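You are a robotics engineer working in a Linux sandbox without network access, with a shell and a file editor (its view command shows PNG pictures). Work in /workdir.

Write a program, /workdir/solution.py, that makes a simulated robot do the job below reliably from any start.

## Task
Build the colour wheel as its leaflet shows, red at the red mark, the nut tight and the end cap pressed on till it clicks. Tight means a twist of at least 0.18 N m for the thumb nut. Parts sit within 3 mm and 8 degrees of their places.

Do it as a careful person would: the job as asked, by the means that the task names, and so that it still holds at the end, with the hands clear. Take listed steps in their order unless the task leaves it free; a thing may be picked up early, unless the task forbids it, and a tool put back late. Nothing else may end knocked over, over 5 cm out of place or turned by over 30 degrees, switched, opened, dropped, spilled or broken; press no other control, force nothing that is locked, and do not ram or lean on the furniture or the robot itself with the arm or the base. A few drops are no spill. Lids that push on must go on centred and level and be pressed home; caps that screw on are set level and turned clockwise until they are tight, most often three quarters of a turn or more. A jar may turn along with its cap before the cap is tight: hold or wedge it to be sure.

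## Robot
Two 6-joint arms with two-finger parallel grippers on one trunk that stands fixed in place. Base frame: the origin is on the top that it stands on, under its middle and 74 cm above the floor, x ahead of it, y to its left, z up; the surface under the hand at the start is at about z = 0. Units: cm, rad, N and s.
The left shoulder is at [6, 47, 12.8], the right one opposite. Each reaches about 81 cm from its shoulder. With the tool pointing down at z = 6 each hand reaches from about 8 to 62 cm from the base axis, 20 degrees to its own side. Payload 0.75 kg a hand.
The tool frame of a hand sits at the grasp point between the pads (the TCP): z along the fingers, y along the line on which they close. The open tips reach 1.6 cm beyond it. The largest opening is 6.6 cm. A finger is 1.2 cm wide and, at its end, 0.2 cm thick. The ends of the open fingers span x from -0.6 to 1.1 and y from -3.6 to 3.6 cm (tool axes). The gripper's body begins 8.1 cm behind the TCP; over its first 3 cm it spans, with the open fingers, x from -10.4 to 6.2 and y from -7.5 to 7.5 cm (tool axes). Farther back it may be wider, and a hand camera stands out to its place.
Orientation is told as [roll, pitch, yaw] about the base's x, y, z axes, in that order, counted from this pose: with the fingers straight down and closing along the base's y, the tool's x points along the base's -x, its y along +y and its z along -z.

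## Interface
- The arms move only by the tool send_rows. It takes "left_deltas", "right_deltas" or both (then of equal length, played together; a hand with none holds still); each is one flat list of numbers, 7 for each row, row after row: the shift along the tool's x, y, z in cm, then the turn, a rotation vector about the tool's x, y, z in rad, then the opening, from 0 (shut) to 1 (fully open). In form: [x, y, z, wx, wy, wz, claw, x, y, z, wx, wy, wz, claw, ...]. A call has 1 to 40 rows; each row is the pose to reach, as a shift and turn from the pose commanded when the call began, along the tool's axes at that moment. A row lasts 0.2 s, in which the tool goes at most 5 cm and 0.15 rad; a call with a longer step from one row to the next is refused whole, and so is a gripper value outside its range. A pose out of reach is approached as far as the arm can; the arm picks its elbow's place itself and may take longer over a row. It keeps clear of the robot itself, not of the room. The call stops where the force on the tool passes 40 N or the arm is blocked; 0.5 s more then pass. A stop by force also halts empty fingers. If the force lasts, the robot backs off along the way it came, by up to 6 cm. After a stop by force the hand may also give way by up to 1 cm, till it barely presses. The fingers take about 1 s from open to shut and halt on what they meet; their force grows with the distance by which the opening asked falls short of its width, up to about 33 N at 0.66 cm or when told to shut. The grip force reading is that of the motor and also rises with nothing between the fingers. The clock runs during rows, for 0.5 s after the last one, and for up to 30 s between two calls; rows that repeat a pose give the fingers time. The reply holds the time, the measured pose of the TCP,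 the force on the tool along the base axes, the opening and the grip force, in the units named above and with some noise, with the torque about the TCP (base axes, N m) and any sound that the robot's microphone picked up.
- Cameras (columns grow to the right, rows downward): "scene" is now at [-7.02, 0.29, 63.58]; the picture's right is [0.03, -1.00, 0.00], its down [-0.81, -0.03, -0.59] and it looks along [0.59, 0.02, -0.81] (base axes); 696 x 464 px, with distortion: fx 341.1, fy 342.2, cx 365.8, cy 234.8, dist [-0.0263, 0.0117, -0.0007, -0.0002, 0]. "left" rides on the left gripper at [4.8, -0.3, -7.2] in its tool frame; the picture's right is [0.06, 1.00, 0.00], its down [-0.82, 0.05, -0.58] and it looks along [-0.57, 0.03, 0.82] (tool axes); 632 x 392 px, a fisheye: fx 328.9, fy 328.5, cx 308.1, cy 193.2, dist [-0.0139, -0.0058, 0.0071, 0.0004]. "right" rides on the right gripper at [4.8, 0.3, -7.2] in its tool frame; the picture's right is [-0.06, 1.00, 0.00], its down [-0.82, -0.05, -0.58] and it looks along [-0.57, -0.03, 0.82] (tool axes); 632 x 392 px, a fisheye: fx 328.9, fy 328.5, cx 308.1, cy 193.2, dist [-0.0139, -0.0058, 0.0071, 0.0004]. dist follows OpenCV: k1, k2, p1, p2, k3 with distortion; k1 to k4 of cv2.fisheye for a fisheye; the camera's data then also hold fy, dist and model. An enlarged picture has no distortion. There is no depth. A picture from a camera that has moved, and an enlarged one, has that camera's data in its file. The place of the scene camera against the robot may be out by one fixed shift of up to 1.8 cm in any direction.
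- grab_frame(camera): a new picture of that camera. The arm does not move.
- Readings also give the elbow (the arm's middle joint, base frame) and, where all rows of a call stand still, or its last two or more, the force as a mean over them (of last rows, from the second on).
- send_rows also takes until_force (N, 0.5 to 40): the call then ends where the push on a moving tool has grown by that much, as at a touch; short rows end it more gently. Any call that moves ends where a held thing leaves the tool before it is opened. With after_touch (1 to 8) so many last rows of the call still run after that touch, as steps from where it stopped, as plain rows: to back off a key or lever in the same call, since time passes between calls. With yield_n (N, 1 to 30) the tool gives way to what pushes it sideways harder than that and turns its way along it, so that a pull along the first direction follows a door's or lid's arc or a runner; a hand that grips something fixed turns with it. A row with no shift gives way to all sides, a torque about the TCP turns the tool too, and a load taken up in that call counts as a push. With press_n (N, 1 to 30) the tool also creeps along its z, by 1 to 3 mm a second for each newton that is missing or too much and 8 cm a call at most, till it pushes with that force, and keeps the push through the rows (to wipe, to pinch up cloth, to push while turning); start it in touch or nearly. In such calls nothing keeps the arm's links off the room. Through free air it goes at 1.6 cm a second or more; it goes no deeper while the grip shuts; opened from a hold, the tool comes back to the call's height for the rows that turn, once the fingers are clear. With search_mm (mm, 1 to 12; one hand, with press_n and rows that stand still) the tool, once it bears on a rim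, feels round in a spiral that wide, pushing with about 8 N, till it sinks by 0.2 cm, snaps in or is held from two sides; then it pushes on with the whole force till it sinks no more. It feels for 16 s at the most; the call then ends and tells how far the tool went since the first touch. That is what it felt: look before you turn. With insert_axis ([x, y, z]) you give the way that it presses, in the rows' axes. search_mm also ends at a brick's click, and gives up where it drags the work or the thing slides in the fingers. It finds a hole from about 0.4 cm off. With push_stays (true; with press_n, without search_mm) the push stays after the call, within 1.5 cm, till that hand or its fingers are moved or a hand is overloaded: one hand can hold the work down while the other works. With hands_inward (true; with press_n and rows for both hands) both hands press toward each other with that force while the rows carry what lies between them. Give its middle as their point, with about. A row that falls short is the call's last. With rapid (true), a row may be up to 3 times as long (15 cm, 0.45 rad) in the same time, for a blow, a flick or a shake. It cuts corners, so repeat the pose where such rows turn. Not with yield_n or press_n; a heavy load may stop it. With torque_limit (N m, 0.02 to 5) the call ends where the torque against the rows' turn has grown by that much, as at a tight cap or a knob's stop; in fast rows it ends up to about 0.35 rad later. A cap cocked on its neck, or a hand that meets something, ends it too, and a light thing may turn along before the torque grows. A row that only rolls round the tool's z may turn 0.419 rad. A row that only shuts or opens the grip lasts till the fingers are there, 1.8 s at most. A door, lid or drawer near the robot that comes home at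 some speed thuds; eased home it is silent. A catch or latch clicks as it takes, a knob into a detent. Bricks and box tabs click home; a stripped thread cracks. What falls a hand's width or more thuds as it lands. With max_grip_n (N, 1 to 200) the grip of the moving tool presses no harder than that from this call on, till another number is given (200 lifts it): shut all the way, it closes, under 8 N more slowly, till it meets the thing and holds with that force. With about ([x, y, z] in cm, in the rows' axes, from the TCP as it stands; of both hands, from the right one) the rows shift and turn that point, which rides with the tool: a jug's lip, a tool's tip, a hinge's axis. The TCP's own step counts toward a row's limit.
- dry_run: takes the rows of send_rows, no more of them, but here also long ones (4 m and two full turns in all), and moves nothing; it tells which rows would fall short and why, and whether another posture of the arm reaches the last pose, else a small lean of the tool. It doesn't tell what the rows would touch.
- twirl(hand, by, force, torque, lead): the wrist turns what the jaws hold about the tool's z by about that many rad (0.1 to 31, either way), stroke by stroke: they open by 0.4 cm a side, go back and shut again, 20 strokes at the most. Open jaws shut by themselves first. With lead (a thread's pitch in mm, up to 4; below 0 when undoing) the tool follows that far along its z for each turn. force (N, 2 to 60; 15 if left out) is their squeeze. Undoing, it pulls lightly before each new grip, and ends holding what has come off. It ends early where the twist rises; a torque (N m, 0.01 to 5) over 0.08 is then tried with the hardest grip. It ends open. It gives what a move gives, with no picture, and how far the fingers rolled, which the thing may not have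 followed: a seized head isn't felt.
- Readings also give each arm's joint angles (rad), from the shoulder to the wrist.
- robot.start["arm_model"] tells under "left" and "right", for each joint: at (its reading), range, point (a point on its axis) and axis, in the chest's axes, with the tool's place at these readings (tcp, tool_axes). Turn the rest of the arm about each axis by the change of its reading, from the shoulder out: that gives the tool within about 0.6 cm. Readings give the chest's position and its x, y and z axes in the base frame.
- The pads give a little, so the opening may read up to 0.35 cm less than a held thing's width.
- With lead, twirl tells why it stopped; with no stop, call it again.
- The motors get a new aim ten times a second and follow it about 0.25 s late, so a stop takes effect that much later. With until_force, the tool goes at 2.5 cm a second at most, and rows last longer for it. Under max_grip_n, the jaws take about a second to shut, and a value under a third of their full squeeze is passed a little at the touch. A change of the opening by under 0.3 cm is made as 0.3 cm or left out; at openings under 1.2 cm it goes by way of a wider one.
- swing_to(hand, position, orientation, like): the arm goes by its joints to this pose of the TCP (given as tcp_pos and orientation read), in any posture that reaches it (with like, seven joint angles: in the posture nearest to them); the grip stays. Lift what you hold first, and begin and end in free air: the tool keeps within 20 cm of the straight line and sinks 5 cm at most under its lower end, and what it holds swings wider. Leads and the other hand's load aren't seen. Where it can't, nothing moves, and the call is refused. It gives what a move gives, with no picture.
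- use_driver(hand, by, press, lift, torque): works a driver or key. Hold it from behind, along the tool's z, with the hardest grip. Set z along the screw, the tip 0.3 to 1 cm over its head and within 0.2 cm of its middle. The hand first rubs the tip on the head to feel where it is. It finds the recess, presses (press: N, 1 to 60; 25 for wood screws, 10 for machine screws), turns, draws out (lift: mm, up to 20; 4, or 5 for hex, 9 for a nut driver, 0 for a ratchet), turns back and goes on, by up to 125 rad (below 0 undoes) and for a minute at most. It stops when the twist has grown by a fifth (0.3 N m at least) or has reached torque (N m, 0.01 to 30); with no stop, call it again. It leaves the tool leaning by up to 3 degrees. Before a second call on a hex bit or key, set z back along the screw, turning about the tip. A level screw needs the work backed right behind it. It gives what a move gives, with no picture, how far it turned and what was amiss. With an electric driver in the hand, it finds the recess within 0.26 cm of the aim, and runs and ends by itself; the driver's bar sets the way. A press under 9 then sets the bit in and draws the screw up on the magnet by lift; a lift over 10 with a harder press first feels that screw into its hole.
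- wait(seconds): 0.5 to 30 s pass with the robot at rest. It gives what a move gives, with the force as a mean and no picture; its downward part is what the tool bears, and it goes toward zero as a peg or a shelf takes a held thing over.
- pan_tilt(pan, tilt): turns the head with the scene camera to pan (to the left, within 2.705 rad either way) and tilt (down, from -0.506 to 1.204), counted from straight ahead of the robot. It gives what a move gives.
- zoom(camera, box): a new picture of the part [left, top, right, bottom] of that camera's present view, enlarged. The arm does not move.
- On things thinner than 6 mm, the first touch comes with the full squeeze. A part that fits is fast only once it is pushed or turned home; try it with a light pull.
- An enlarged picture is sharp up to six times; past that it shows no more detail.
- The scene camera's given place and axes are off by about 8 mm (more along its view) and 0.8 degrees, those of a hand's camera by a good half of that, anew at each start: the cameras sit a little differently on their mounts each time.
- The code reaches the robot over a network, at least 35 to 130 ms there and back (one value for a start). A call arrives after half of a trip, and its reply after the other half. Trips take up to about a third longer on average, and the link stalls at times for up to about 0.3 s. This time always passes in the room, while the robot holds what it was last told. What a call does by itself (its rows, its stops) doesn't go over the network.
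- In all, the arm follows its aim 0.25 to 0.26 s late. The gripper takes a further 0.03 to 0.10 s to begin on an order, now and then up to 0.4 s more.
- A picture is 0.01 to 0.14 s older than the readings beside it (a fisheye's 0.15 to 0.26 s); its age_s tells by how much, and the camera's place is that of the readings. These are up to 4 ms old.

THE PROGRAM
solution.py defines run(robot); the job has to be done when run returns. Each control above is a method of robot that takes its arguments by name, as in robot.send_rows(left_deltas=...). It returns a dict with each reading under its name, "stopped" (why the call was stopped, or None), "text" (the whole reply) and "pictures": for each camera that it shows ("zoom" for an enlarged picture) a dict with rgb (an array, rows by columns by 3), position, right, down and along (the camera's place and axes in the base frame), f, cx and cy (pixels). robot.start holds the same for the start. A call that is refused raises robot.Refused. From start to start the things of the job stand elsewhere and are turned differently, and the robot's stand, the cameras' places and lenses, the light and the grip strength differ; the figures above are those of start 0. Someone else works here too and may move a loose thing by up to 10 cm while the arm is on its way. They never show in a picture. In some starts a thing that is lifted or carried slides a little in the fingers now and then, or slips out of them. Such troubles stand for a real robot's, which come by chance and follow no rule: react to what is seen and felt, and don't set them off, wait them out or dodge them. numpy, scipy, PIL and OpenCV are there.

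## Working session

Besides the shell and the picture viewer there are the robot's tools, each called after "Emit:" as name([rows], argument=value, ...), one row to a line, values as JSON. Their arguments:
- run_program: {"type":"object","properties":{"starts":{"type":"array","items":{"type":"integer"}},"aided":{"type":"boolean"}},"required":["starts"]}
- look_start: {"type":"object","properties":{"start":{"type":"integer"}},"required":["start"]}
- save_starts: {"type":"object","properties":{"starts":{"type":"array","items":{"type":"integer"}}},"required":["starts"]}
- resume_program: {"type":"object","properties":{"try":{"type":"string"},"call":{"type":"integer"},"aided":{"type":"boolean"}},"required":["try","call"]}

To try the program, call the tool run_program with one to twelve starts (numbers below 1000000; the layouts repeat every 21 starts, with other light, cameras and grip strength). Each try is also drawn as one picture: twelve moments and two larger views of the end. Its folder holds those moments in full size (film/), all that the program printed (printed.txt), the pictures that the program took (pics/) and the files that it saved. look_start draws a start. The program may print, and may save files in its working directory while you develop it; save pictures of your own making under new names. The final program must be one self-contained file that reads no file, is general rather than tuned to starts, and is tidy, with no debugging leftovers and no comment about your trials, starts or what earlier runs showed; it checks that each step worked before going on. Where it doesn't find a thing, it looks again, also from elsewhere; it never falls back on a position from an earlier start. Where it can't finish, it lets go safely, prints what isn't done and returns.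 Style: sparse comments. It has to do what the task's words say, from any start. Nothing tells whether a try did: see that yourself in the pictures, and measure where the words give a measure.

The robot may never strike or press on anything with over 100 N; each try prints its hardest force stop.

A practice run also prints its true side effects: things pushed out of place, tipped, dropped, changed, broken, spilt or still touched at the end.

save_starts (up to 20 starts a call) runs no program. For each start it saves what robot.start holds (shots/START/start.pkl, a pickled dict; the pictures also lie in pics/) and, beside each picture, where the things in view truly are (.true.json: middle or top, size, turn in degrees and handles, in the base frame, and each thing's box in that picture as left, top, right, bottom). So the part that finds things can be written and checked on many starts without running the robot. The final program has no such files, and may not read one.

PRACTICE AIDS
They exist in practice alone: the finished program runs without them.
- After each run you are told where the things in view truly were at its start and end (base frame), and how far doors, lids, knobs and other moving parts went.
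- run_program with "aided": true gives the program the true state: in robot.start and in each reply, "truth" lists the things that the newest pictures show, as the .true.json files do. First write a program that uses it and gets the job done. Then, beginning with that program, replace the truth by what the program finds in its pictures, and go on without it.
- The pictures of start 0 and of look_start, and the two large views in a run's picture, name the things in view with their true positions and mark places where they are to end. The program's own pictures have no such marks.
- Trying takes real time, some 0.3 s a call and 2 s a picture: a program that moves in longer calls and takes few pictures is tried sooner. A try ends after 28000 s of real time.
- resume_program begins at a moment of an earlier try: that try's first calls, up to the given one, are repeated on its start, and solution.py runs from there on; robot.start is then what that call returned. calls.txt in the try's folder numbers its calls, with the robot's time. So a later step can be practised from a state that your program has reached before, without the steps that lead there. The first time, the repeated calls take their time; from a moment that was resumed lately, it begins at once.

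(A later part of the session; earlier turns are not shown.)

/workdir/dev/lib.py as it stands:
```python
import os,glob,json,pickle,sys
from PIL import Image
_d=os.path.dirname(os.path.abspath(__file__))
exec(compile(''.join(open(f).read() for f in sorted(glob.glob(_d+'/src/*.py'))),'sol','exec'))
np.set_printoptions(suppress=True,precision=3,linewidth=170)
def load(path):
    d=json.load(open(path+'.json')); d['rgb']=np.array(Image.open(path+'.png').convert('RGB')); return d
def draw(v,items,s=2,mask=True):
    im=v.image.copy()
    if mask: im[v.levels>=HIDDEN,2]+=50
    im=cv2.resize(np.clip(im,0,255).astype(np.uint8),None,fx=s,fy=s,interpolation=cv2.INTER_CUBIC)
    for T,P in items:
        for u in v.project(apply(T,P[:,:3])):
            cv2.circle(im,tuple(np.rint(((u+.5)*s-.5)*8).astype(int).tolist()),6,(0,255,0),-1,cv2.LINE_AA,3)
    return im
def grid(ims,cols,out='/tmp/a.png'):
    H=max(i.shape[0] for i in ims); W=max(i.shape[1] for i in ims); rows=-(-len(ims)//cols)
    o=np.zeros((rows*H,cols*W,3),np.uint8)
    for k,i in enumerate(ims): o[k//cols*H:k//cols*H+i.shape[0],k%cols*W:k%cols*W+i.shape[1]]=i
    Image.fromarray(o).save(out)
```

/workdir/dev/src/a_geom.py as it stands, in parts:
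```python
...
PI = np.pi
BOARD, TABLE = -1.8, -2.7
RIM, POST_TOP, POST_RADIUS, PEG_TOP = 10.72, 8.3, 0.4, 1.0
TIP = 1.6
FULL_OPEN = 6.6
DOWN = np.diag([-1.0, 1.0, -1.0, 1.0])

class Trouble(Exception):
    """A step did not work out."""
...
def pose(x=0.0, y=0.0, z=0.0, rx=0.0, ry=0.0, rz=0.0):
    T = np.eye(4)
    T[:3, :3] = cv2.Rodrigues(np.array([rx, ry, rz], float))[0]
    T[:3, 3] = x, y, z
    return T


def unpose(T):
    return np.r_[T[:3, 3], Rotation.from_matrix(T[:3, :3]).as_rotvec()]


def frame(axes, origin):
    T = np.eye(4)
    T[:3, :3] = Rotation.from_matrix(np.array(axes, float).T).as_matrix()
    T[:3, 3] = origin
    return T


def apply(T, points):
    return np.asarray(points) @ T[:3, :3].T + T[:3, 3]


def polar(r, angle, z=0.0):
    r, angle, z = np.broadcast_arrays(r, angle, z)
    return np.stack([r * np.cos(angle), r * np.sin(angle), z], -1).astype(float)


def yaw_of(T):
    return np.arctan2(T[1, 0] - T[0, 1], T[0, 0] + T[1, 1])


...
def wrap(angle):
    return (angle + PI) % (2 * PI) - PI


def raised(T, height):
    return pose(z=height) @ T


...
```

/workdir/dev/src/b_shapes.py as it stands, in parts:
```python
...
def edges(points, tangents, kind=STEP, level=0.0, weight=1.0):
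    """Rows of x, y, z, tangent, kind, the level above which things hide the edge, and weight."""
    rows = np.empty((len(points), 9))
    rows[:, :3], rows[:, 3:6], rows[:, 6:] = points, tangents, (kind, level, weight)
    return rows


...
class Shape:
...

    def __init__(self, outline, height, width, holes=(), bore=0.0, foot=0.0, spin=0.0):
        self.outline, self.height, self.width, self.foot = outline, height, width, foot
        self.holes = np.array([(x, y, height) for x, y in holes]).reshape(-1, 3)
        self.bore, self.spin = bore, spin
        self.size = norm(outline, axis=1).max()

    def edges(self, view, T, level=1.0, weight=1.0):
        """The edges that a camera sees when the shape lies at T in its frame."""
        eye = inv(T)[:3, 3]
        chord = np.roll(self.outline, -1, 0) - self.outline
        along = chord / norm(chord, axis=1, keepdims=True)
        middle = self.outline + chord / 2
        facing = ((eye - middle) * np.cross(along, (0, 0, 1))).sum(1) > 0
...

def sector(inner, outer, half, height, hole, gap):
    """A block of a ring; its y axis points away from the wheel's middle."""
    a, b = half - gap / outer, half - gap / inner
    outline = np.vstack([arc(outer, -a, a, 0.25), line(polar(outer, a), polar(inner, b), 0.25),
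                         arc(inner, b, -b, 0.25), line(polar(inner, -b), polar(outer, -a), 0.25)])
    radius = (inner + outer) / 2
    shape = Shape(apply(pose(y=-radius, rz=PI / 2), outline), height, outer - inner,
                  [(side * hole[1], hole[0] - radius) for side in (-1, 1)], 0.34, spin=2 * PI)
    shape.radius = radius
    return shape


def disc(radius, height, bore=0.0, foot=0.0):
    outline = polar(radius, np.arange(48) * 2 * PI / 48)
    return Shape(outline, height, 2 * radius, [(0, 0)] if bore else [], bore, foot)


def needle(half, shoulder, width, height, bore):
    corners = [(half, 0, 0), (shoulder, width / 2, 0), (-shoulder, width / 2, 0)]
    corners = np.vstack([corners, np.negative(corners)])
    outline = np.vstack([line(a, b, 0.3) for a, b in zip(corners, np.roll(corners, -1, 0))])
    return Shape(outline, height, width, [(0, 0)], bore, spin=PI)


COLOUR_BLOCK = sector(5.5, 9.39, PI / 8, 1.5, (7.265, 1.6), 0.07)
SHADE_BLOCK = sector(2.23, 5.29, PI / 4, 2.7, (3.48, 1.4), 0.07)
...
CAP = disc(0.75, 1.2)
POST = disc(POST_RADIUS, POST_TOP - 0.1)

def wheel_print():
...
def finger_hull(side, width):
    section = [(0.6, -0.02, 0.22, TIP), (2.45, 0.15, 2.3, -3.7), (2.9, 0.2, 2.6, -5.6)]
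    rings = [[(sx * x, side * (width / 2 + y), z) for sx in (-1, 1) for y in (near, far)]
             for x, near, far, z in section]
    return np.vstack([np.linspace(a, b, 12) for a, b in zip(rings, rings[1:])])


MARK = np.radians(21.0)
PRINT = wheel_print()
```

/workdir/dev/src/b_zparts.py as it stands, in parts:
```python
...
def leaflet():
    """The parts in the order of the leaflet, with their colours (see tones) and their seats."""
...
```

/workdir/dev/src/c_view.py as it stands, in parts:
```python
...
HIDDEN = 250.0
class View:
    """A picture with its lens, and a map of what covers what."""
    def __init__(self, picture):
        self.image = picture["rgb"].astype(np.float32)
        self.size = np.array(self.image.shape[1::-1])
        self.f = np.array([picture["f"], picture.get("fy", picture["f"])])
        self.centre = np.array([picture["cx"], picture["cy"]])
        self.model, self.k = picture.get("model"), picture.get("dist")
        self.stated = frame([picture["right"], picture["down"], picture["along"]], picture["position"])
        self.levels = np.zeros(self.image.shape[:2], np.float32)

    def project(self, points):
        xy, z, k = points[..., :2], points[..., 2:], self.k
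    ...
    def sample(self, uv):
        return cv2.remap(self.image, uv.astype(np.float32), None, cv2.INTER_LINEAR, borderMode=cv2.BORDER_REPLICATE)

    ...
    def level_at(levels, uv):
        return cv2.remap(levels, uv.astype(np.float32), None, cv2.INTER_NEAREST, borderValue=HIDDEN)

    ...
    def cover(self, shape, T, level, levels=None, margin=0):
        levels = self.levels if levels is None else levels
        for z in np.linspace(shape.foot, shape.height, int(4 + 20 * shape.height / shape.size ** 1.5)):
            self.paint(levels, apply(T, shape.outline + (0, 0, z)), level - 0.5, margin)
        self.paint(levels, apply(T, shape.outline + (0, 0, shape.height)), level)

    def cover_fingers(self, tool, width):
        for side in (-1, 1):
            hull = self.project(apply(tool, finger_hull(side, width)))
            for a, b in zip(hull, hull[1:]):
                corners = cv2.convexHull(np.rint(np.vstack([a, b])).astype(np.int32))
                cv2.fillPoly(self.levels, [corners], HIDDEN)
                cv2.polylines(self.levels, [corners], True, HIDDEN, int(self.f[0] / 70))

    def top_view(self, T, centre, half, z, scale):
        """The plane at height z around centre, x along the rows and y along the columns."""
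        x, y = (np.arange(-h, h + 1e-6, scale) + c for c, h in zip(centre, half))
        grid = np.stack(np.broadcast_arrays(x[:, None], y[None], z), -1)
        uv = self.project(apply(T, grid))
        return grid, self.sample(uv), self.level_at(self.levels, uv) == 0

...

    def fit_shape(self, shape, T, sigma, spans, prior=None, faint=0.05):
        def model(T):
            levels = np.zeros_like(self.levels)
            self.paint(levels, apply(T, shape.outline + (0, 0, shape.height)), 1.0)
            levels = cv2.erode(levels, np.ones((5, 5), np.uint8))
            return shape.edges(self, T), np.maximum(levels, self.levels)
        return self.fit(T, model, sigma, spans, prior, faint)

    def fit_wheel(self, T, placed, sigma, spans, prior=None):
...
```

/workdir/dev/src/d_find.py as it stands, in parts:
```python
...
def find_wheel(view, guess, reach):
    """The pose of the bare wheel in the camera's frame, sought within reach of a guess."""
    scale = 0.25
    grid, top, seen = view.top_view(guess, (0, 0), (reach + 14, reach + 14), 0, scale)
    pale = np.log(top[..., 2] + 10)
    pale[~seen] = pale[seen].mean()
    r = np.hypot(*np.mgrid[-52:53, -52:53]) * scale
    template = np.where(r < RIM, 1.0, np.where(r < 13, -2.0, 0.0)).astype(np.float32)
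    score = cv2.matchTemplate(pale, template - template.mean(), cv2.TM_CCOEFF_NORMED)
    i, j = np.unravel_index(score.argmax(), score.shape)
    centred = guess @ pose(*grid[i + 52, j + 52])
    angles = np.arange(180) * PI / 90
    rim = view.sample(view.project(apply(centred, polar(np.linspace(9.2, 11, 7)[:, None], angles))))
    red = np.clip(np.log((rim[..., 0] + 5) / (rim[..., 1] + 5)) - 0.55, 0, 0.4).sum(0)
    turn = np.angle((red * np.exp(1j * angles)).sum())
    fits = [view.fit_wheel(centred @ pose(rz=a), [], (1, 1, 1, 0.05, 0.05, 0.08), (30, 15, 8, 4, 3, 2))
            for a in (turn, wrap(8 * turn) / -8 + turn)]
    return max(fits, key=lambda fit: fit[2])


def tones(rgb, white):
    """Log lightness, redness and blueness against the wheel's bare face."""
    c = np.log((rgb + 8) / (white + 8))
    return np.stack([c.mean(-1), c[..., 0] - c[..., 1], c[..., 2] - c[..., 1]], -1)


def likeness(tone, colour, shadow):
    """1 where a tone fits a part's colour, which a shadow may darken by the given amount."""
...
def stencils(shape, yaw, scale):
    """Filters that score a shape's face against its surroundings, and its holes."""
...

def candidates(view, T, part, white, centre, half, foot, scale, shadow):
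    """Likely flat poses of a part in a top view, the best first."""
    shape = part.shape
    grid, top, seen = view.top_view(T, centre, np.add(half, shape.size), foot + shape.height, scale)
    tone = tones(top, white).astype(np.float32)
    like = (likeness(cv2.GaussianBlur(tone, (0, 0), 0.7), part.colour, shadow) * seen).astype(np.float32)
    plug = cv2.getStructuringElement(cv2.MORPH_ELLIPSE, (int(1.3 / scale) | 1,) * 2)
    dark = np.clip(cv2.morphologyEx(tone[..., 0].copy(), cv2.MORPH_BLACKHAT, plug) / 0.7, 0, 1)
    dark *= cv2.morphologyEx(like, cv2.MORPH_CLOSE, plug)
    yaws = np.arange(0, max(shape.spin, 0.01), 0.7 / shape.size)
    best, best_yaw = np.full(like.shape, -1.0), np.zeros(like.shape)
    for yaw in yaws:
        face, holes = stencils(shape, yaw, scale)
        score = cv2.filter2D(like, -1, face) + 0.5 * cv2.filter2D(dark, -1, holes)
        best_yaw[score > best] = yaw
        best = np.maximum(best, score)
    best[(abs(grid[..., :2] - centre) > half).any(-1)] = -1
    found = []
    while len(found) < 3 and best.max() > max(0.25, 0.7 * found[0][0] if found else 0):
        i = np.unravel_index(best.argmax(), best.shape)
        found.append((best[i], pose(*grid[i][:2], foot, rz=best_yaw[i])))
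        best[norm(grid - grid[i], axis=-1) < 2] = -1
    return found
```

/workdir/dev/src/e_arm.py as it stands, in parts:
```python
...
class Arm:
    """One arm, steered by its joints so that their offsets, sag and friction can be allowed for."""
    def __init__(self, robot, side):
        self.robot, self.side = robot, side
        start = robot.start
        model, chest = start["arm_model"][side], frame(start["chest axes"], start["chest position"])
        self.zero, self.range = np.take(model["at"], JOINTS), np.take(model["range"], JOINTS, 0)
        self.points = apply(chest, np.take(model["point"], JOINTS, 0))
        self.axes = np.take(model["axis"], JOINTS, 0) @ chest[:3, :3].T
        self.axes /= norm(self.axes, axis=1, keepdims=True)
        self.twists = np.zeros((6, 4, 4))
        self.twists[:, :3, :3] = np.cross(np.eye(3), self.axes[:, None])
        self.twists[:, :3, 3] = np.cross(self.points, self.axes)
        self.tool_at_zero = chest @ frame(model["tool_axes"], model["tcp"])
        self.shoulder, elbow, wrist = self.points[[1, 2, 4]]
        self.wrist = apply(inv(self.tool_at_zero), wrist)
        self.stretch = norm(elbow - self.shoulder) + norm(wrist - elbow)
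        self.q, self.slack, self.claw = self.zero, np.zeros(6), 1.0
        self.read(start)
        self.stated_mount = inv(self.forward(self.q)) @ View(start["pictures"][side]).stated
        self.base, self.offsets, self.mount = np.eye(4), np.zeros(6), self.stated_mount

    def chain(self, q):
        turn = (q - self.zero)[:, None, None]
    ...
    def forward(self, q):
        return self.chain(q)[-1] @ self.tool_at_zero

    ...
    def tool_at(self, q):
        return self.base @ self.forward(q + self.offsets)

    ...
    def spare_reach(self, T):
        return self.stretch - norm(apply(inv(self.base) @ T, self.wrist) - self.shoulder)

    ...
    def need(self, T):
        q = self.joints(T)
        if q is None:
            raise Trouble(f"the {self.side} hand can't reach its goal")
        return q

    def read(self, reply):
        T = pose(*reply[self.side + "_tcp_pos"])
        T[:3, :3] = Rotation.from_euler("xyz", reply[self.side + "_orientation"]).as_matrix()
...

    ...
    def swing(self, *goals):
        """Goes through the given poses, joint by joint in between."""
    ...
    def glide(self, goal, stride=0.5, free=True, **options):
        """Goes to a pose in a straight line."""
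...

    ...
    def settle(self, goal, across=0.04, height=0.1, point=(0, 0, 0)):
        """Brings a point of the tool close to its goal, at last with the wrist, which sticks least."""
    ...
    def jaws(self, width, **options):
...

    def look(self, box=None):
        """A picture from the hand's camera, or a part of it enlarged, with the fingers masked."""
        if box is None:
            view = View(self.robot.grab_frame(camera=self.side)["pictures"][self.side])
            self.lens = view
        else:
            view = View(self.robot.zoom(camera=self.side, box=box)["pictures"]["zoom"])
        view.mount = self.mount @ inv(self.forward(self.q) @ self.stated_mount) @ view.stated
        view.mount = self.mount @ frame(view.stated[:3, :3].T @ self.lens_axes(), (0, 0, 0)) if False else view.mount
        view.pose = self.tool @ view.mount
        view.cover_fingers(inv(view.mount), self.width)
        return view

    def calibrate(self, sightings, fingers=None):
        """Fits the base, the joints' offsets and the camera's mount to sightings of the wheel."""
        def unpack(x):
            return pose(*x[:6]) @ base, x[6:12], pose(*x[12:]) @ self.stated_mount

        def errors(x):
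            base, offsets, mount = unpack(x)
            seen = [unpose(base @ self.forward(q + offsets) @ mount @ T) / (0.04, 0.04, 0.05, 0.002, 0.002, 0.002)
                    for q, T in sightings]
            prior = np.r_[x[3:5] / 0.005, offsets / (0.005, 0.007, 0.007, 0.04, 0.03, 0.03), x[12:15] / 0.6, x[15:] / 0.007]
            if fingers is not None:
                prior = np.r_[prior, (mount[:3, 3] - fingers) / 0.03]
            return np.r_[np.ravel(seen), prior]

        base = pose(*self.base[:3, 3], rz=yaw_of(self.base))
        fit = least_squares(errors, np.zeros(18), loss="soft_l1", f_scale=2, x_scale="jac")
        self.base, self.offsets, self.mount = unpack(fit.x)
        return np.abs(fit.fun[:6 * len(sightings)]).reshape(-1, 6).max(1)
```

View /tmp/a.png

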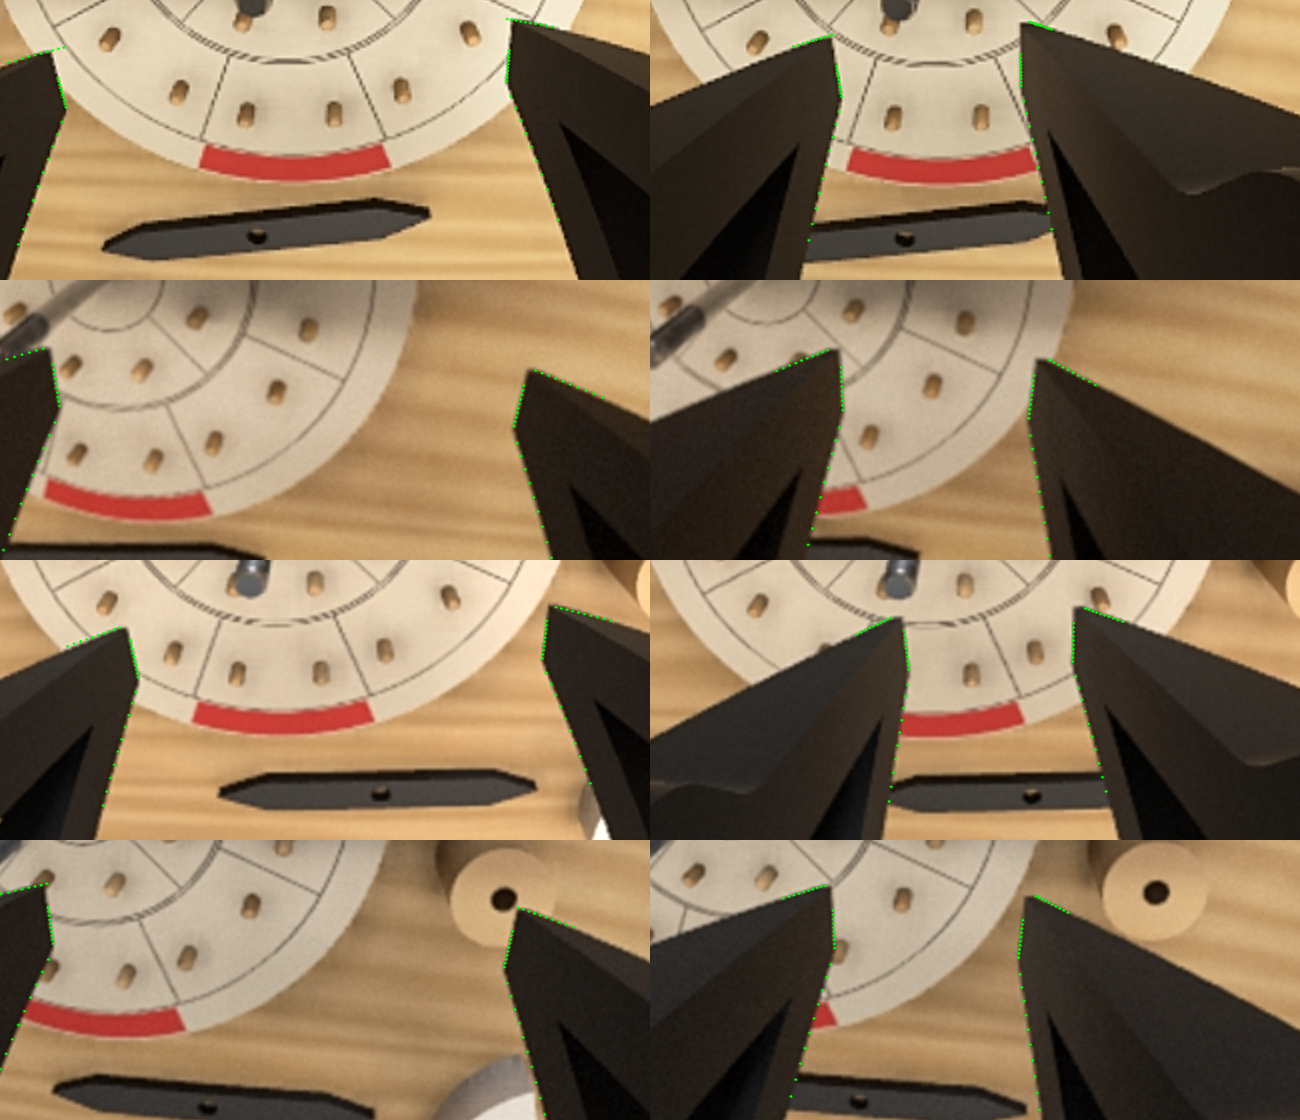

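```bash
cd /workdir/dev; export OMP_NUM_THREADS=1 OPENBLAS_NUM_THREADS=1; python - <<'E'
import re
def sub(f,a,b):
    s=open(f).read(); assert a in s,(f,a); open(f,'w').write(s.replace(a,b,1))
sub('src/a_geom.py','TIP = 1.6\nFULL_OPEN = 6.6\n','TIP, PAD_X, FULL_OPEN = 1.6, 0.3, 6.6\n')
sub('src/b_shapes.py','''    section = [(0.6, -0.02, 0.22, TIP), (2.45, 0.15, 2.3, -3.7), (2.9, 0.2, 2.6, -5.6)]
    rings = [[(sx * x, side * (width / 2 + y), z) for sx in (-1, 1) for y in (near, far)]
             for x, near, far, z in section]
    return np.vstack([np.linspace(a, b, 12) for a, b in zip(rings, rings[1:])])
''','''    """Four corners at each of many sections through a finger, in the tool's frame."""
    section = [(0.55, 0.0, 0.2, TIP), (2.3, 0.4, 2.3, -3.7), (2.8, 0.5, 2.6, -5.6)]
    rings = [[(PAD_X + sx * x, side * (width / 2 + y), z) for sx in (-1, 1) for y in (near, far)]
             for x, near, far, z in section]
    return np.vstack([np.linspace(a, b, 12) for a, b in zip(rings, rings[1:])])


def finger_edges(width):
    rows = []
    for side in (-1, 1):
        corner = np.array([-0.18, side * width / 2, TIP])
        for way in ((0.9, 0, 0), (-0.8, side * 0.215, -2.5)):
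            rows.append(edges(np.linspace(corner, corner + way, 14)[1:], way / norm(way)))
    return np.vstack(rows)


def gripper_body():
    """Points on the outside of the gripper's body and its camera, in the tool's frame."""
    boxes = [((-10.4, -7.5, -11.1), (6.2, 7.5, -8.1)), ((2.5, -2.5, -9.0), (7.5, 2.5, -6.3))]
    return np.array([point for low, high in boxes for point in itertools.product(
        *(np.linspace(a, b, int((b - a) / 2) + 2) for a, b in zip(low, high)))])
''')
sub('src/b_shapes.py','PRINT = wheel_print()','PRINT = wheel_print()\nBODY = gripper_body()')
sub('src/b_shapes.py','''    def __init__(self, outline, height, width, holes=(), bore=0.0, foot=0.0, spin=0.0):
        self.outline, self.height, self.width, self.foot = outline, height, width, foot''','''    def __init__(self, outline, height, width, depth, holes=(), bore=0.0, foot=0.0, spin=0.0):
        self.outline, self.height, self.width, self.depth, self.foot = outline, height, width, depth, foot''')
sub('src/b_shapes.py','''        self.size = norm(outline, axis=1).max()
''','''        self.size = norm(outline, axis=1).max()
        self.turns = [pose(rz=a) for a in np.arange(0, 2 * PI - 0.01, spin or PI / 12)]

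    def grip(self, flip, lean):
        """The pose of the tool in the shape's frame; the fingertips reach down to its depth."""
        beyond = (self.depth / 2 - 0.5 * abs(np.sin(lean))) / np.cos(lean)
        return pose(z=self.height - self.depth / 2, rz=flip) @ pose(ry=lean) @ DOWN @ pose(-PAD_X, 0, beyond - TIP)
''')
sub('src/b_shapes.py','def sector(inner, outer, half, height, hole, gap):','def sector(inner, outer, half, height, depth, hole, gap):')
sub('src/b_shapes.py','height, outer - inner,\n','height, outer - inner, depth,\n')
sub('src/b_shapes.py','def disc(radius, height, bore=0.0, foot=0.0):','def disc(radius, height, depth=0.0, bore=0.0, foot=0.0):')
sub('src/b_shapes.py','2 * radius, [(0, 0)]','2 * radius, depth, [(0, 0)]')
sub('src/b_shapes.py','def needle(half, shoulder, width, height, bore):','def needle(half, shoulder, width, height, depth, bore):')
sub('src/b_shapes.py','height, width, [(0, 0)], bore, spin=PI','height, width, depth, [(0, 0)], bore, spin=PI')
s=open('src/b_shapes.py').read()
a=s.index('COLOUR_BLOCK = '); b=s.index('POST = disc')
s=s[:a]+'''COLOUR_BLOCK = sector(5.5, 9.39, PI / 8, 1.5, 1.15, (7.265, 1.6), 0.07)
SHADE_BLOCK = sector(2.23, 5.29, PI / 4, 2.7, 1.0, (3.48, 1.4), 0.07)
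HUB = disc(1.75, 3.8, 1.0, 0.45)
POINTER = needle(7.8, 5.8, 1.8, 0.8, 0.62, 0.45)
COLLAR = disc(1.1, 0.8, 0.62, 0.45)
NUT = disc(1.5, 1.4, 1.0, 0.425, foot=0.5)
CAP = disc(0.75, 1.2, 0.9)
WHEEL = disc(RIM, PEG_TOP)
'''+s[b:]
open('src/b_shapes.py','w').write(s)
s=open('src/e_arm.py').read()
a=s.index('    def look(self, box=None)'); b=s.index('    def calibrate')
s=s[:a]+'''    def look(self):
        """A picture from the hand's camera, with the fingers masked."""
        view = View(self.robot.grab_frame(camera=self.side)["pictures"][self.side])
        view.mount = self.mount @ inv(self.forward(self.q) @ self.stated_mount) @ view.stated
        view.pose, view.white = self.tool @ view.mount, self.white
        view.cover_fingers(inv(view.mount), self.width)
        return view

'''+s[b:]
s=s.replace("np.eye(4), np.zeros(6), self.stated_mount\n","np.eye(4), np.zeros(6), self.stated_mount\n        self.white = None\n")
open('src/e_arm.py','w').write(s)
s=open('src/d_find.py').read()
a=s.index('def candidates(')
s=s[:a]+'''def bare_face(view, T):
    uv = view.project(apply(T, polar(np.array([[6.3], [8.5], [10]]), np.arange(60) * PI / 30)))
    return np.median(view.sample(uv)[view.level_at(view.levels, uv) == 0], 0)


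def candidates(view, part, centre, half, foot, scale, count):
    """Likely flat poses of a part around centre, with their scores, the best first."""
    shape = part.shape
    grid, top, seen = view.top_view(inv(view.pose), centre, np.add(half, shape.size + 1), foot + shape.height, scale / 2)
    grid, seen, top = grid[::2, ::2], seen[::2, ::2], cv2.GaussianBlur(top, (0, 0), 1.0)[::2, ::2]
    tone = tones(top, view.white).astype(np.float32)
    like = (likeness(tone, part.colour, view.shadow) * seen).astype(np.float32)
    plug = cv2.getStructuringElement(cv2.MORPH_ELLIPSE, (int(1.3 / scale) | 1,) * 2)
    dark = np.clip(cv2.morphologyEx(tone[..., 0].copy(), cv2.MORPH_BLACKHAT, plug) / 0.7, 0, 1)
    dark *= cv2.morphologyEx(like, cv2.MORPH_CLOSE, plug)
    best, best_yaw = np.full(like.shape, -1.0), np.zeros(like.shape)
    for yaw in np.arange(0, max(shape.spin, 0.01), 4 * scale / shape.size) if like.max() > 0.3 else []:
        face, holes = stencils(shape, yaw, scale)
        score = cv2.filter2D(like, -1, face) + 0.5 * cv2.filter2D(dark, -1, holes)
        best_yaw[score > best] = yaw
        best = np.maximum(best, score)
    best[(abs(grid[..., :2] - centre) > half).any(-1)] = -1
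    found = []
    while len(found) < count and best.max() > 0.15:
        i = np.unravel_index(best.argmax(), best.shape)
        found.append((best[i], pose(*grid[i][:2], foot, rz=best_yaw[i])))
        best[norm(grid - grid[i], axis=-1) < 2] = -1
    return found


def colour_match(view, part, T):
    """How well the top face of a part that lies at T in the camera's frame shows its colour."""
    shape = part.shape
    uv = view.project(apply(T, np.multiply.outer((0.68, 0.85), shape.outline) + (0, 0, shape.height)))
    seen = view.level_at(view.levels, uv) == 0
    return likeness(tones(view.sample(uv), view.white), part.colour, view.shadow)[seen].sum() / max(seen.sum(), seen.size / 2)


def measure(view, part, guess, table):
    """Refines a rough pose of a part on the table. Returns how well it fits, and the pose."""
    shape, eye = part.shape, view.pose[:3, 3]
    low, high = table.floor_under(shape, guess)
    top = apply(guess, (0, 0, shape.height))
    top = eye + (top - eye) * ((low + high) / 2 + shape.height - eye[2]) / (top[2] - eye[2])
    guess = pose(*top - (0, 0, shape.height), rz=yaw_of(guess))
    tilt = 0.2 if high > low else 0.02
    span = int(np.clip(view.f[0] / norm(top - eye) * (0.3 + 2 * tilt), 4, 30))
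    spans = [s for s in (span, span // 2) if s > 6] + [min(span, 5), 3, 2]
    T, share, _ = view.fit_shape(shape, inv(view.pose) @ guess, (0.4, 0.4, 0.15 + 2 * tilt, tilt, tilt, 0.12), spans)
    return share * colour_match(view, part, T) ** 0.5, view.pose @ T


def locate(views, part, table):
    """The best fitting pose of a part in any of some (view, centre, half size), and how well it fits."""
    coarse = min(0.4, part.shape.width / 8)
    rough = [(score, view, T) for view, centre, half in views
             for score, T in candidates(view, part, centre, half, BOARD, coarse, 3)]
    rough.sort(key=lambda item: -item[0])
    fits = [(0.0, None)]
    for score, view, T in rough[:4]:
        if score > 0.6 * rough[0][0]:
            for _, T in candidates(view, part, T[:2, 3], (1, 1), BOARD, coarse / 2.5, 1):
                flips = (0, PI) if part.shape.spin > PI else (0,)
                fits += [measure(view, part, T @ pose(rz=flip), table) for flip in flips]
    return max(fits, key=lambda fit: fit[0])
'''
open('src/d_find.py','w').write(s)
sub('src/c_view.py',"        self.levels = np.zeros(self.image.shape[:2], np.float32)\n","        self.levels = np.zeros(self.image.shape[:2], np.float32)\n        self.shadow = 0.6 if self.model == \"fisheye\" else 0.2\n")
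E
cat > src/d_table.py <<'E'
# ---------------------------------------------------------------- the table

class Table:
    """What stands where, as a map of heights."""
    CELL, CORNER, SIZE = 0.25, np.array([-60.0, -90.0]), (480, 720)

    def __init__(self, view, base):
        grid, top, seen = view.top_view(inv(view.pose), (0, 0), (30, 60), BOARD, 0.25)
        tone = tones(cv2.GaussianBlur(top, (0, 0), 1), view.white)
        wood = (tone[..., 1] - tone[..., 2] > 0.22) & (tone[..., 1] > 0.05) & (tone[..., 2] < -0.1) & seen
        wood = cv2.morphologyEx(wood.astype(np.uint8), cv2.MORPH_OPEN, np.ones((5, 5), np.uint8))
        wood[norm(grid[..., :2], axis=-1) < RIM + 1] = 1
        labels = cv2.connectedComponents(wood)[1]
        wood = labels == labels[120, 240]
        local = apply(inv(base), grid[wood])
        spans = []
        for axis in (0, 1):
            counts, bins = np.histogram(local[:, axis], np.arange(-100, 100, 0.5))
            full = np.flatnonzero(counts > 0.5 * np.percentile(counts[counts > 0], 70))
            spans.append((bins[full[0]], bins[full[-1] + 1]))
        (near, far), (right, left) = self.spans = spans
        cells = np.stack(np.indices(self.SIZE), -1) * self.CELL + self.CORNER
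        x, y, _ = np.moveaxis(apply(inv(base), np.dstack([cells, np.zeros(self.SIZE)])), -1, 0)
        self.floor = np.where((x > near) & (x < far) & (y > right) & (y < left), BOARD, TABLE).astype(np.float32)
        leaflets = np.where(x > far, BOARD + 1.25 * (x - far), TABLE)
        robot = np.where(np.hypot(x, y) < 6, 80, np.where(np.hypot(x - 2, abs(y) - 47) < 12, 10, TABLE))
        self.fixed = np.maximum.reduce([self.floor, leaflets, robot, np.where(abs(y) > 58, 12, TABLE)]).astype(np.float32)

    def at(self, heights, points):
        cells = np.clip(np.rint((points[..., :2] - self.CORNER) / self.CELL).astype(int), 0, np.subtract(self.SIZE, 1))
        return heights[cells[..., 0], cells[..., 1]]

    def floor_under(self, shape, T):
        floor = self.at(self.floor, apply(T, 1.15 * shape.outline))
        return floor.min(), floor.max()

    def heights(self, things, margin):
        """The map with some (shape, pose) on it, everything widened by a margin."""
        heights = self.fixed.copy()
        for top, shape, T in sorted(((apply(T, shape.outline)[:, 2].max() + shape.height, shape, T)
                                     for shape, T in things), key=lambda item: item[0]):
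            cells = (apply(T, shape.outline)[:, :2] - self.CORNER) / self.CELL
            cv2.fillPoly(heights, [np.rint(cells[:, ::-1]).astype(np.int32)], float(top))
        width = 2 * round(margin / self.CELL) + 1
        return cv2.dilate(heights, cv2.getStructuringElement(cv2.MORPH_ELLIPSE, (width, width)))

    def clearance(self, heights, points):
        return (points[..., 2] - self.at(heights, points)).min()
E
cat > src/f_build.py <<'E'
# ---------------------------------------------------------------- the job

class Builder:
    def __init__(self, robot):
        self.robot = robot
        self.arms = [Arm(robot, side) for side in ("right", "left")]
        self.parts, self.placed = leaflet(), []
        self.wheel = np.eye(4)
        self.table = self.base = self.white = self.active = None

    # -------- looking

    def overview(self):
        view = View(self.robot.grab_frame(camera="scene")["pictures"]["scene"])
        self.lens = view
        if self.base is not None:
            view.pose, view.white = self.base @ view.stated, self.white
        return view

    def close_up(self, centre, half):
        """An enlarged scene picture of a patch of the table."""
        corners = [(centre[0] + sx * half[0], centre[1] + sy * half[1], BOARD) for sx in (-1, 1) for sy in (-1, 1)]
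        uv = np.clip(self.lens.project(apply(inv(self.base @ self.lens.stated), corners)), 0, self.lens.size - 1)
        view = View(self.robot.zoom(camera="scene", box=[int(x) for x in (*uv.min(0), *uv.max(0))])["pictures"]["zoom"])
        view.pose, view.white = self.base @ view.stated, self.white
        return view

    def find_the_wheel(self):
        for pan, tilt in ((0, 1.08), (0.3, 1.0), (-0.3, 1.0)):
            self.robot.pan_tilt(pan=pan, tilt=tilt)
            view = self.overview()
            T, share, _ = find_wheel(view, inv(view.stated) @ pose(33, 0, -TABLE), 15)
            if share > 0.5:
                break
        else:
            raise Trouble("the wheel's base was not found")
        self.base = inv(view.stated @ T)
        near = self.close_up((0, 0), (13, 13))
        T, _, _ = near.fit_wheel(inv(near.pose), [], (1, 1, 1, 0.05, 0.05, 0.05), (8, 4, 3, 2))
        self.base, self.white = inv(near.stated @ T), bare_face(near, T)
        view.pose, view.white = self.base @ view.stated, self.white
        self.table = Table(view, self.base)
        for arm in self.arms:
            arm.base = self.base

    def survey(self, parts, patches):
        """Looks for parts in some (centre, half size) of the table."""
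        views = [(self.close_up(centre, np.add(half, 4)), centre, half) for centre, half in patches]
        for view, _, _ in views:
            view.cover(WHEEL, inv(view.pose) @ self.wheel, HIDDEN)
            view.cover(POST, inv(view.pose) @ self.wheel, HIDDEN, margin=3)
        for part in parts:
            fit, T = locate(views, part, self.table)
            part.lies = T if fit > 0.3 else None
            for view, _, _ in views if fit > 0.3 else []:
                view.cover(part.shape, inv(view.pose) @ T, HIDDEN, margin=1)

    def whole_table(self):
        return [((x, y), (14, 17)) for x in (-18, 9) for y in (-31, 2, 35)]

    def calibrate(self, arm):
        """Looks at the wheel from several sides to learn how the arm and its camera really sit."""
        x, y, _ = apply(arm.base, arm.shoulder)
        sightings, fingers = [], []
        for side, distance, height, turn, lean, roll in ((0, 11, 15, 0, 0, 0), (-0.7, 9, 12, -1.3, 0.1, 0.2),
                                                         (0.7, 9, 12, 1.3, 0.1, -0.2), (0, 7, 12, 0, 0.25, 0),
                                                         (0, 19, 7, 0, 0.05, 0), (0, 12, 11, 0, -0.25, 0)):
            toward = pose(rz=np.arctan2(y, x))
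            goal = toward @ pose(*polar(distance, side, height), rz=turn + PI) @ pose(rx=roll, ry=-lean) @ DOWN
            while arm.spare_reach(goal) < 1:
                goal[:3, 3] += 0.5 * toward[:3, 0]
            arm.swing(goal)
            view = arm.look()
            if sightings:
                T, share, _ = view.fit_wheel(inv(view.pose), [], (1, 1, 1, 0.05, 0.05, 0.05), (40, 20, 10, 5, 3, 2))
            if not sightings or share < 0.6:
                T, share, _ = find_wheel(view, inv(view.pose), 7)
            if share < 0.5:
                continue
            if not sightings:
                arm.base, arm.white = inv(view.pose @ T) @ arm.base, bare_face(view, T)
            sightings.append((arm.q, inv(arm.mount) @ view.mount @ T))
            errors = arm.calibrate(sightings)
            if len(sightings) > 3:
                rows = finger_edges(arm.width)
                T, share, _ = view.fit(inv(view.mount), lambda T: (rows, 0 * view.levels),
                                       (0.15, 0.15, 0.15, 1e-4, 1e-4, 1e-4), (14, 7, 4, 2), faint=0.1)
                if share > 0.7:
                    fingers.append(inv(T)[:3, 3])
        if len(sightings) < 4:
            raise Trouble(f"the {arm.side} hand's camera did not find the wheel")
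        errors = arm.calibrate(sightings, np.median(fingers, 0) if fingers else None)
        note("calib", arm.side, errors, unpose(inv(arm.base)), np.degrees(arm.offsets), unpose(arm.mount @ inv(arm.stated_mount)), len(fingers))

    def sight_wheel(self, view, placed):
        fitted = [(part.shape, part.seat) for part in placed]
        guess = inv(view.pose) @ self.wheel
        for spread, spans in ((0.2, (10, 5, 3, 2)), (1.0, (45, 22, 11, 5, 3, 2))):
            T, share, count = view.fit_wheel(guess, fitted, (spread, spread, 0.15, 0.004, 0.004, spread / 10), spans)
            note("wheel", unpose(view.pose @ T), share, count)
            if share > 0.5 and count > 40:
                self.wheel = view.pose @ T
                return
        raise Trouble("the wheel's base is not where it was")

    # -------- getting about

    def obstacles(self, without, margin):
        things = [(WHEEL, self.wheel), (POST, self.wheel)]
        things += [(part.shape, self.wheel @ part.seat) for part in self.placed]
        things += [(part.shape, part.lies) for part in self.parts if part.lies is not None and part is not without]
        return self.table.heights(things, margin)

    def park(self, arm):
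        goal = arm.base @ pose(28, arm.shoulder[1], 24) @ DOWN
        if self.active is arm:
            self.travel(arm, goal)
            self.active = None
        else:
            arm.swing(goal)

    def use(self, arm):
        if self.active not in (None, arm):
            self.park(self.active)
        self.active = arm

    def travel(self, arm, goal, part=None, hold=None):
        """Takes the hand, with a part held at the pose hold, to a goal by a low way that is free."""
        points = [BODY] + [finger_hull(side, arm.width)[::2].reshape(-1, 3) for side in (-1, 1)]
        if part:
            points += [apply(hold, share * part.shape.outline) for share in (0.5, 1)]
        points, heights, start = np.vstack(points), self.obstacles(part, 1.25), arm.tool

        def free(poses):
            joints = [arm.joints(T) for T in poses]
            if any(q is None for q in joints):
                return False
            for a, b in zip(joints, joints[1:]):
                for q in np.linspace(a, b, int(abs(b - a).max() * 15 + abs(b - a)[:3].max() * 30) + 2):
                    T = arm.tool_at(q)
                    straight = min(norm((T - end)[:2, 3]) + 4 * norm((T - end)[:3, :3]) for end in (start, goal)) < 1.5
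                    if not straight and self.table.clearance(heights, apply(T, points)) < (0.6 if part else 1.2):
                        return False
            return True

        middle = arm.tool_at((arm.q + arm.need(goal)) / 2)
        ends = sorted(itertools.product((0, 1.5, 3, 5, 8, 11), repeat=2),
                      key=lambda rise: max(start[2, 3] + rise[0], goal[2, 3] + rise[1]) + 0.1 * sum(rise))
        for rise, fall in ends:
            a, b = raised(start, rise), raised(goal, fall)
            detours = [frame(middle[:3, :3].T, apply(self.wheel, polar(13, angle, max(a[2, 3], b[2, 3]))))
                       for angle in np.arange(12) * PI / 6] if part else []
            detours.sort(key=lambda T: norm((T - a)[:3, 3]) + norm((T - b)[:3, 3]))
            for way in [[a, b]] + [[a, T, b] for T in detours[:5]]:
                if free(way):
                    return arm.swing(*way[0 if rise else 1:], *[goal] * (fall > 0))
        raise Trouble(f"the {arm.side} hand has no free way")

    # -------- planning

    def effort(self, arm, T, rise, heights, width=None):
        """How awkward a pose of the tool is, counting the way up from it."""
        q = arm.joints(T, 0.2)
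        if q is None or arm.joints(raised(T, rise), 0.2) is None:
            return np.inf
        room = self.table.clearance(heights[1], apply(T, BODY))
        cost = 3 / (0.5 + arm.spare_reach(raised(T, rise))) + 0.1 * abs(q[5]) + 0.3 / (3.1 - abs(q[5]))
        if width:
            fingers = np.vstack([finger_hull(side, width)[:12] for side in (-1, 1)])
            cost += 20 * max(0, -0.1 - self.table.clearance(heights[0], apply(T, fingers)))
        return cost + 2 / room if room > 0.3 else np.inf

    def plan(self, part):
        """Chooses a hand and its grip, and where to bring the part: its seat, or first a free spot."""
        shape = part.shape
        heights = self.obstacles(part, 0.25), self.obstacles(part, 1.25)
        seat = self.wheel @ part.seat
        over = (POST_TOP + 1 if len(shape.holes) < 2 else shape.height + 1) - part.seat[2, 3]

        def best(arm, grip, T, rise, width=None):
            return min(((self.effort(arm, T @ turn @ grip, rise, heights, width), T @ turn) for turn in shape.turns),
                       key=lambda item: item[0])

        takes, puts, direct = [], [], []
        for arm, flip, lean in itertools.product(self.arms, (0, PI) if shape.spin > PI else (0,), LEANS.get(shape, (0,))):
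            grip = shape.grip(flip, lean)
            take, source = best(arm, grip, part.lies, 5, shape.width + 1.2)
            put, target = best(arm, grip, seat, over)
            takes.append((take + 8 * abs(lean), arm, grip, source))
            puts.append((put + 8 * abs(lean), arm, grip))
            direct.append((take + put + 8 * abs(lean), arm, grip, source, inv(self.wheel) @ target, True))
        choice = min(direct, key=lambda item: item[0])
        if choice[0] > 12:
            takes, puts = (sorted(options, key=lambda item: item[0])[:3] for options in (takes, puts))
            for spot in self.spots(shape, heights[1], takes[0][1], puts[0][1]):
                for yaw in np.arange(0, max(shape.spin, 0.01), PI / 6):
                    T = spot @ pose(rz=yaw)
                    onward = min(cost + best(arm, grip, T, 5, shape.width + 1.2)[0] for cost, arm, grip in puts)
                    for cost, arm, grip, source in takes if onward < np.inf else []:
                        put, target = best(arm, grip, T, 5, shape.width + 1.2)
                        choice = min(choice, (cost + put + onward + 4, arm, grip, source, target, False), key=lambda item: item[0])
        if choice[0] == np.inf:
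            raise Trouble(f"no hand can bring the {part.name} to its place")
        note("plan", part.name, choice[0], choice[1].side, unpose(choice[2] @ DOWN), unpose(choice[3]), unpose(choice[4]), choice[5])
        return choice[1:]

    def spots(self, shape, heights, *arms):
        """A few flat and free spots that the given arms reach best."""
        around = polar(np.linspace(0, shape.size + 0.5, 5)[:, None], np.arange(24) * PI / 12)
        shoulders = [apply(arm.base, arm.shoulder)[:2] for arm in arms]
        spots = []
        for centre in itertools.product(np.arange(-24, 22, 1.5), np.arange(-40, 44, 2.0)):
            under = self.table.at(heights, around + (*centre, 0))
            if under.max() == under.min() == self.table.at(self.table.floor, np.array(centre)):
                spots.append((max(abs(norm(centre - s) - 38) for s in shoulders), pose(*centre, under.max())))
        return [T for _, T in sorted(spots, key=lambda item: item[0])[:8:2]]

    # -------- picking up

    def pick(self, arm, part, grip, source):
        """Takes a part; returns its pose in the tool's frame, or None if the plan has to be made anew."""
        shape = part.shape
        self.use(arm)
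        arm.claw = 1.0
        self.travel(arm, raised(source @ grip, 5))
        fit, T = locate([(arm.look(), source[:2, 3], (3, 3))], part, self.table)
        note("hover", part.name, fit, None if T is None else unpose(T))
        if fit < 0.4:
            part.lies = None
            return None
        part.lies = nearest_turn(shape, T, source)
        if norm((part.lies - source)[:2, 3]) > 2 or norm(unpose(inv(source) @ part.lies)[3:]) > 0.45:
            return None
        arm.glide(raised(part.lies @ grip, shape.depth + 0.8), 1.0)
        view = arm.look()
        T, share, _ = view.fit_shape(shape, inv(view.pose) @ part.lies, (0.2, 0.2, 0.15, 0.02, 0.02, 0.04), (12, 6, 3, 2))
        note("close", unpose(view.pose @ T), share, colour_match(view, part, T))
        if share * colour_match(view, part, T) ** 0.5 < 0.4:
            arm.glide(raised(arm.tool, 3), 1.0)
            return None
        part.lies = nearest_turn(shape, view.pose @ T, source)
        goal = part.lies @ grip
        arm.jaws(shape.width + 1.2)
        arm.glide(raised(goal, 0.3))
        arm.glide(goal, free=False)
        note("at grip", unpose(inv(goal) @ arm.tool))
        hold = inv(arm.tool) @ part.lies
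        arm.jaws(0)
        note("width", arm.width, arm.reply[arm.side + "_grip_force"])
        if not holds(arm, shape):
            arm.jaws(shape.width + 1.2)
            arm.glide(raised(arm.tool, 4), 1.0)
            return None
        hold[1, 3] = 0
        arm.glide(raised(arm.tool, 2.5), 0.6)
        return hold

    # -------- putting down

    def inspect(self, arm, part, hold, view):
        """The pose of the held part in the tool's frame, from a picture, in which it is then masked."""
        if not holds(arm, part.shape):
            raise Trouble(f"the {part.name} slipped out")
        guess = inv(view.mount) @ hold
        T, share, count = view.fit_shape(part.shape, guess, (0.3, 0.05, 0.15, 0.02, 0.05, 0.03), (16, 8, 4, 3, 2))
        note("hold", unpose(inv(guess) @ T), share, count)
        view.cover(part.shape, T, HIDDEN, margin=3)
        return view.mount @ T

    def set_down(self, arm, part, hold, spot):
        self.travel(arm, raised(spot, 2.5) @ inv(hold), part, hold)
        hold = self.inspect(arm, part, hold, arm.look())
        arm.glide(raised(spot, 0.4) @ inv(hold))
        arm.glide(raised(spot, -0.15) @ inv(hold), 0.2, free=False)
        part.lies = spot
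        arm.jaws(part.shape.width + 1.2)
        arm.glide(raised(arm.tool, 3), 1.0)

    def fit_block(self, arm, part, hold, seat):
        shape = part.shape

        def goal(z, out=0.0):
            return self.wheel @ seat @ pose(0, out, z) @ inv(hold)

        def off():
            return unpose(inv(self.wheel @ seat) @ arm.tool @ hold)

        self.travel(arm, goal(shape.height + 0.8, 0.3), part, hold)
        for attempt in range(3):
            view = arm.look()
            hold = self.inspect(arm, part, hold, view)
            self.sight_wheel(view, self.placed)
            arm.settle(goal(shape.height + 0.4, 0.3), 0.1, 0.2, hold[:3, 3])
            note("over", off())
            arm.glide(goal(1.25 if shape is COLOUR_BLOCK else 1.75, 0.3), 0.3)
            arm.settle(goal(1.25 if shape is COLOUR_BLOCK else 1.75), 0.04, 0.15, hold[:3, 3])
            note("aimed", off())
            arm.glide(goal(0.5), 0.15, free=False)
            note("in", off(), arm.reply[arm.side + "_ft_force"])
            arm.glide(goal(-0.2), 0.2, free=False)
            note("down", off(), arm.reply[arm.side + "_ft_force"])
            if off()[2] < 0.3:
                break
            arm.glide(goal(shape.height + 0.8, 0.3))
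        arm.jaws(shape.width + 0.5)
        arm.glide(raised(arm.tool, 3), 0.7)

    def assemble(self, part):
        for attempt in range(6):
            if part.lies is None:
                raise Trouble("lost")
            arm, grip, source, target, final = self.plan(part)
            hold = self.pick(arm, part, grip, source)
            if hold is None:
                continue
            if not final:
                self.set_down(arm, part, hold, target)
                continue
            self.fit_block(arm, part, hold, target)
            part.lies = None
            self.placed.append(part)
            return

    def prepare(self):
        for arm in self.arms:
            self.park(arm)
        self.find_the_wheel()
        self.survey(self.parts, self.whole_table())
        for arm in self.arms[::-1]:
            self.use(arm)
            self.calibrate(arm)


LEANS = {COLOUR_BLOCK: (0, -0.2, 0.2), SHADE_BLOCK: (0, -0.2, 0.2), HUB: (0, -0.3, 0.3)}


def holds(arm, shape):
    return -0.6 < arm.width - shape.width < 0.3


def nearest_turn(shape, T, like):
    """The same pose of a symmetric shape, turned as nearly like another as can be."""
    turn = wrap(yaw_of(like) - yaw_of(T))
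    return T @ pose(rz=shape.spin * round(turn / shape.spin) if shape.spin else turn)
E
cat > dev.py <<'E'


# ---- dev only
import pickle, time, traceback, os
np.set_printoptions(suppress=True, precision=2, linewidth=200)
LOG = []
NOTES = open("notes.txt", "w")
def note(*a):
    a = [np.r_[x[:3], np.degrees(x[3:])] if isinstance(x, np.ndarray) and x.shape == (6,) and a[0] != "calib" else round(float(x), 2) if isinstance(x, (float, np.floating)) else x for x in a]
    print(f"#{CALL0 + len(LOG)}", *a, file=NOTES, flush=True)
CALL0 = 0
class Rec:
    def __init__(s, r): s.r = r; s.start = r.start; s.Refused = r.Refused
    def __getattr__(s, n):
        def f(**k):
            r = getattr(s.r, n)(**k)
            LOG.append((n, k, {a: b for a, b in r.items() if a != "pictures"}))
            if r.get("stopped"): note("STOP", r["stopped"])
            for l in r["text"].splitlines():
                if not l.startswith(("t:", "left", "right", "chest", "head")) and n not in ("zoom", "grab_frame"): note("TEXT", l)
            return r
        return f
VIEWS = []
def _wrap(name):
    old = getattr(View, name)
    def f(self, *a, **k):
        r = old(self, *a, **k)
        VIEWS.append((getattr(self, "call", -1), name, r, [x for x in a if isinstance(x, np.ndarray)], next((n for n, s in SHAPES.items() if s is a[0]), None)))
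        return r
    setattr(View, name, f)
SHAPES = {n: globals()[n] for n in "COLOUR_BLOCK SHADE_BLOCK HUB POINTER COLLAR NUT CAP".split()}
_wrap("fit_shape"); _wrap("fit_wheel")
_init = View.__init__
def _vi(self, p): _init(self, p); self.call = CALL0 + len(LOG)
View.__init__ = _vi
POSES = {}
def _keep(cls, name):
    old = getattr(cls, name)
    def f(self, *a, **k):
        v = old(self, *a, **k)
        POSES[v.call] = {n: getattr(v, n, None) for n in ("pose", "mount", "white")}; POSES[v.call]["width"] = getattr(self, "width", None)
        return v
    setattr(cls, name, f)
_keep(Arm, "look"); _keep(Builder, "close_up"); _keep(Builder, "overview")
def state(b):
    return dict(call=CALL0 + len(LOG), b={k: v for k, v in b.__dict__.items() if k not in ("robot", "arms", "parts", "placed", "table", "active", "lens")},
                lens={k: v for k, v in b.lens.__dict__.items() if k not in ("image", "levels")},
                arms=[{k: v for k, v in a.__dict__.items() if k != "robot"} for a in b.arms], lies=[p.lies for p in b.parts],
                placed=[b.parts.index(p) for p in b.placed], active=b.arms.index(b.active) if b.active else None)
STATES = {}
def check(b, tag):
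    STATES[tag] = pickle.loads(pickle.dumps(state(b))); note("CHECKPOINT", tag)
def restore(robot, run, tag):
    global CALL0
    d = pickle.load(open(f"/workdir/runs/{run}/log.pkl", "rb")); s = d["states"][tag]; CALL0 = s["call"]
    b = Builder.__new__(Builder); b.__dict__.update(s["b"]); b.robot = robot; b.arms = []
    for x in s["arms"]:
        a = Arm.__new__(Arm); a.__dict__.update(x); a.robot = robot; b.arms.append(a)
    b.parts = leaflet()
    for p, l in zip(b.parts, s["lies"]): p.lies = l
    b.placed = [b.parts[i] for i in s["placed"]]; b.active = None if s["active"] is None else b.arms[s["active"]]
    b.table = Table.__new__(Table); b.table.__dict__.update(d["table"]); b.lens = View.__new__(View); b.lens.__dict__.update(s["lens"])
    return b
def dump(b):
    pickle.dump(dict(log=LOG, views=VIEWS, poses=POSES, states=STATES, table=b.table.__dict__ if b and b.table else None, call0=CALL0), open("log.pkl", "wb"))
E
cat > build.sh <<'E'
#!/bin/bash
# usage: build.sh [experiment.py]
cd /workdir/dev
python - "$@" <<'P'
import glob,sys
s='\n\n'.join(open(f).read().rstrip('\n')+'\n' for f in sorted(glob.glob('src/*.py')))
if len(sys.argv)>1: s+=open('dev.py').read()+open(sys.argv[1]).read()
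else: s=''.join(l for l in s.splitlines(True) if not l.lstrip().startswith('note('))
compile(s,'s','exec'); open('../solution.py','w').write(s)
P
E
chmod +x build.sh
cat > x1.py <<'E'
def run(robot):
    b = Builder(Rec(robot))
    print(os.path.exists("/workdir/dev/x1.py"), os.getcwd())
    try:
        t=time.process_time()
        b.prepare()
        note("spans", b.table.spans, time.process_time()-t)
        for p in b.parts: note(p.name, None if p.lies is None else unpose(p.lies))
        check(b, "ready")
        for i in (0, 1, 2, 8):
            b.assemble(b.parts[i]); check(b, i)
    except Exception:
        traceback.print_exc(file=NOTES)
    dump(b); NOTES.flush()
E
./build.sh x1.py; sed -i 's/^exec(compile/note=lambda *a:None\nexec(compile/' lib.py; python -c "import lib"
```

```text
(no output)
```

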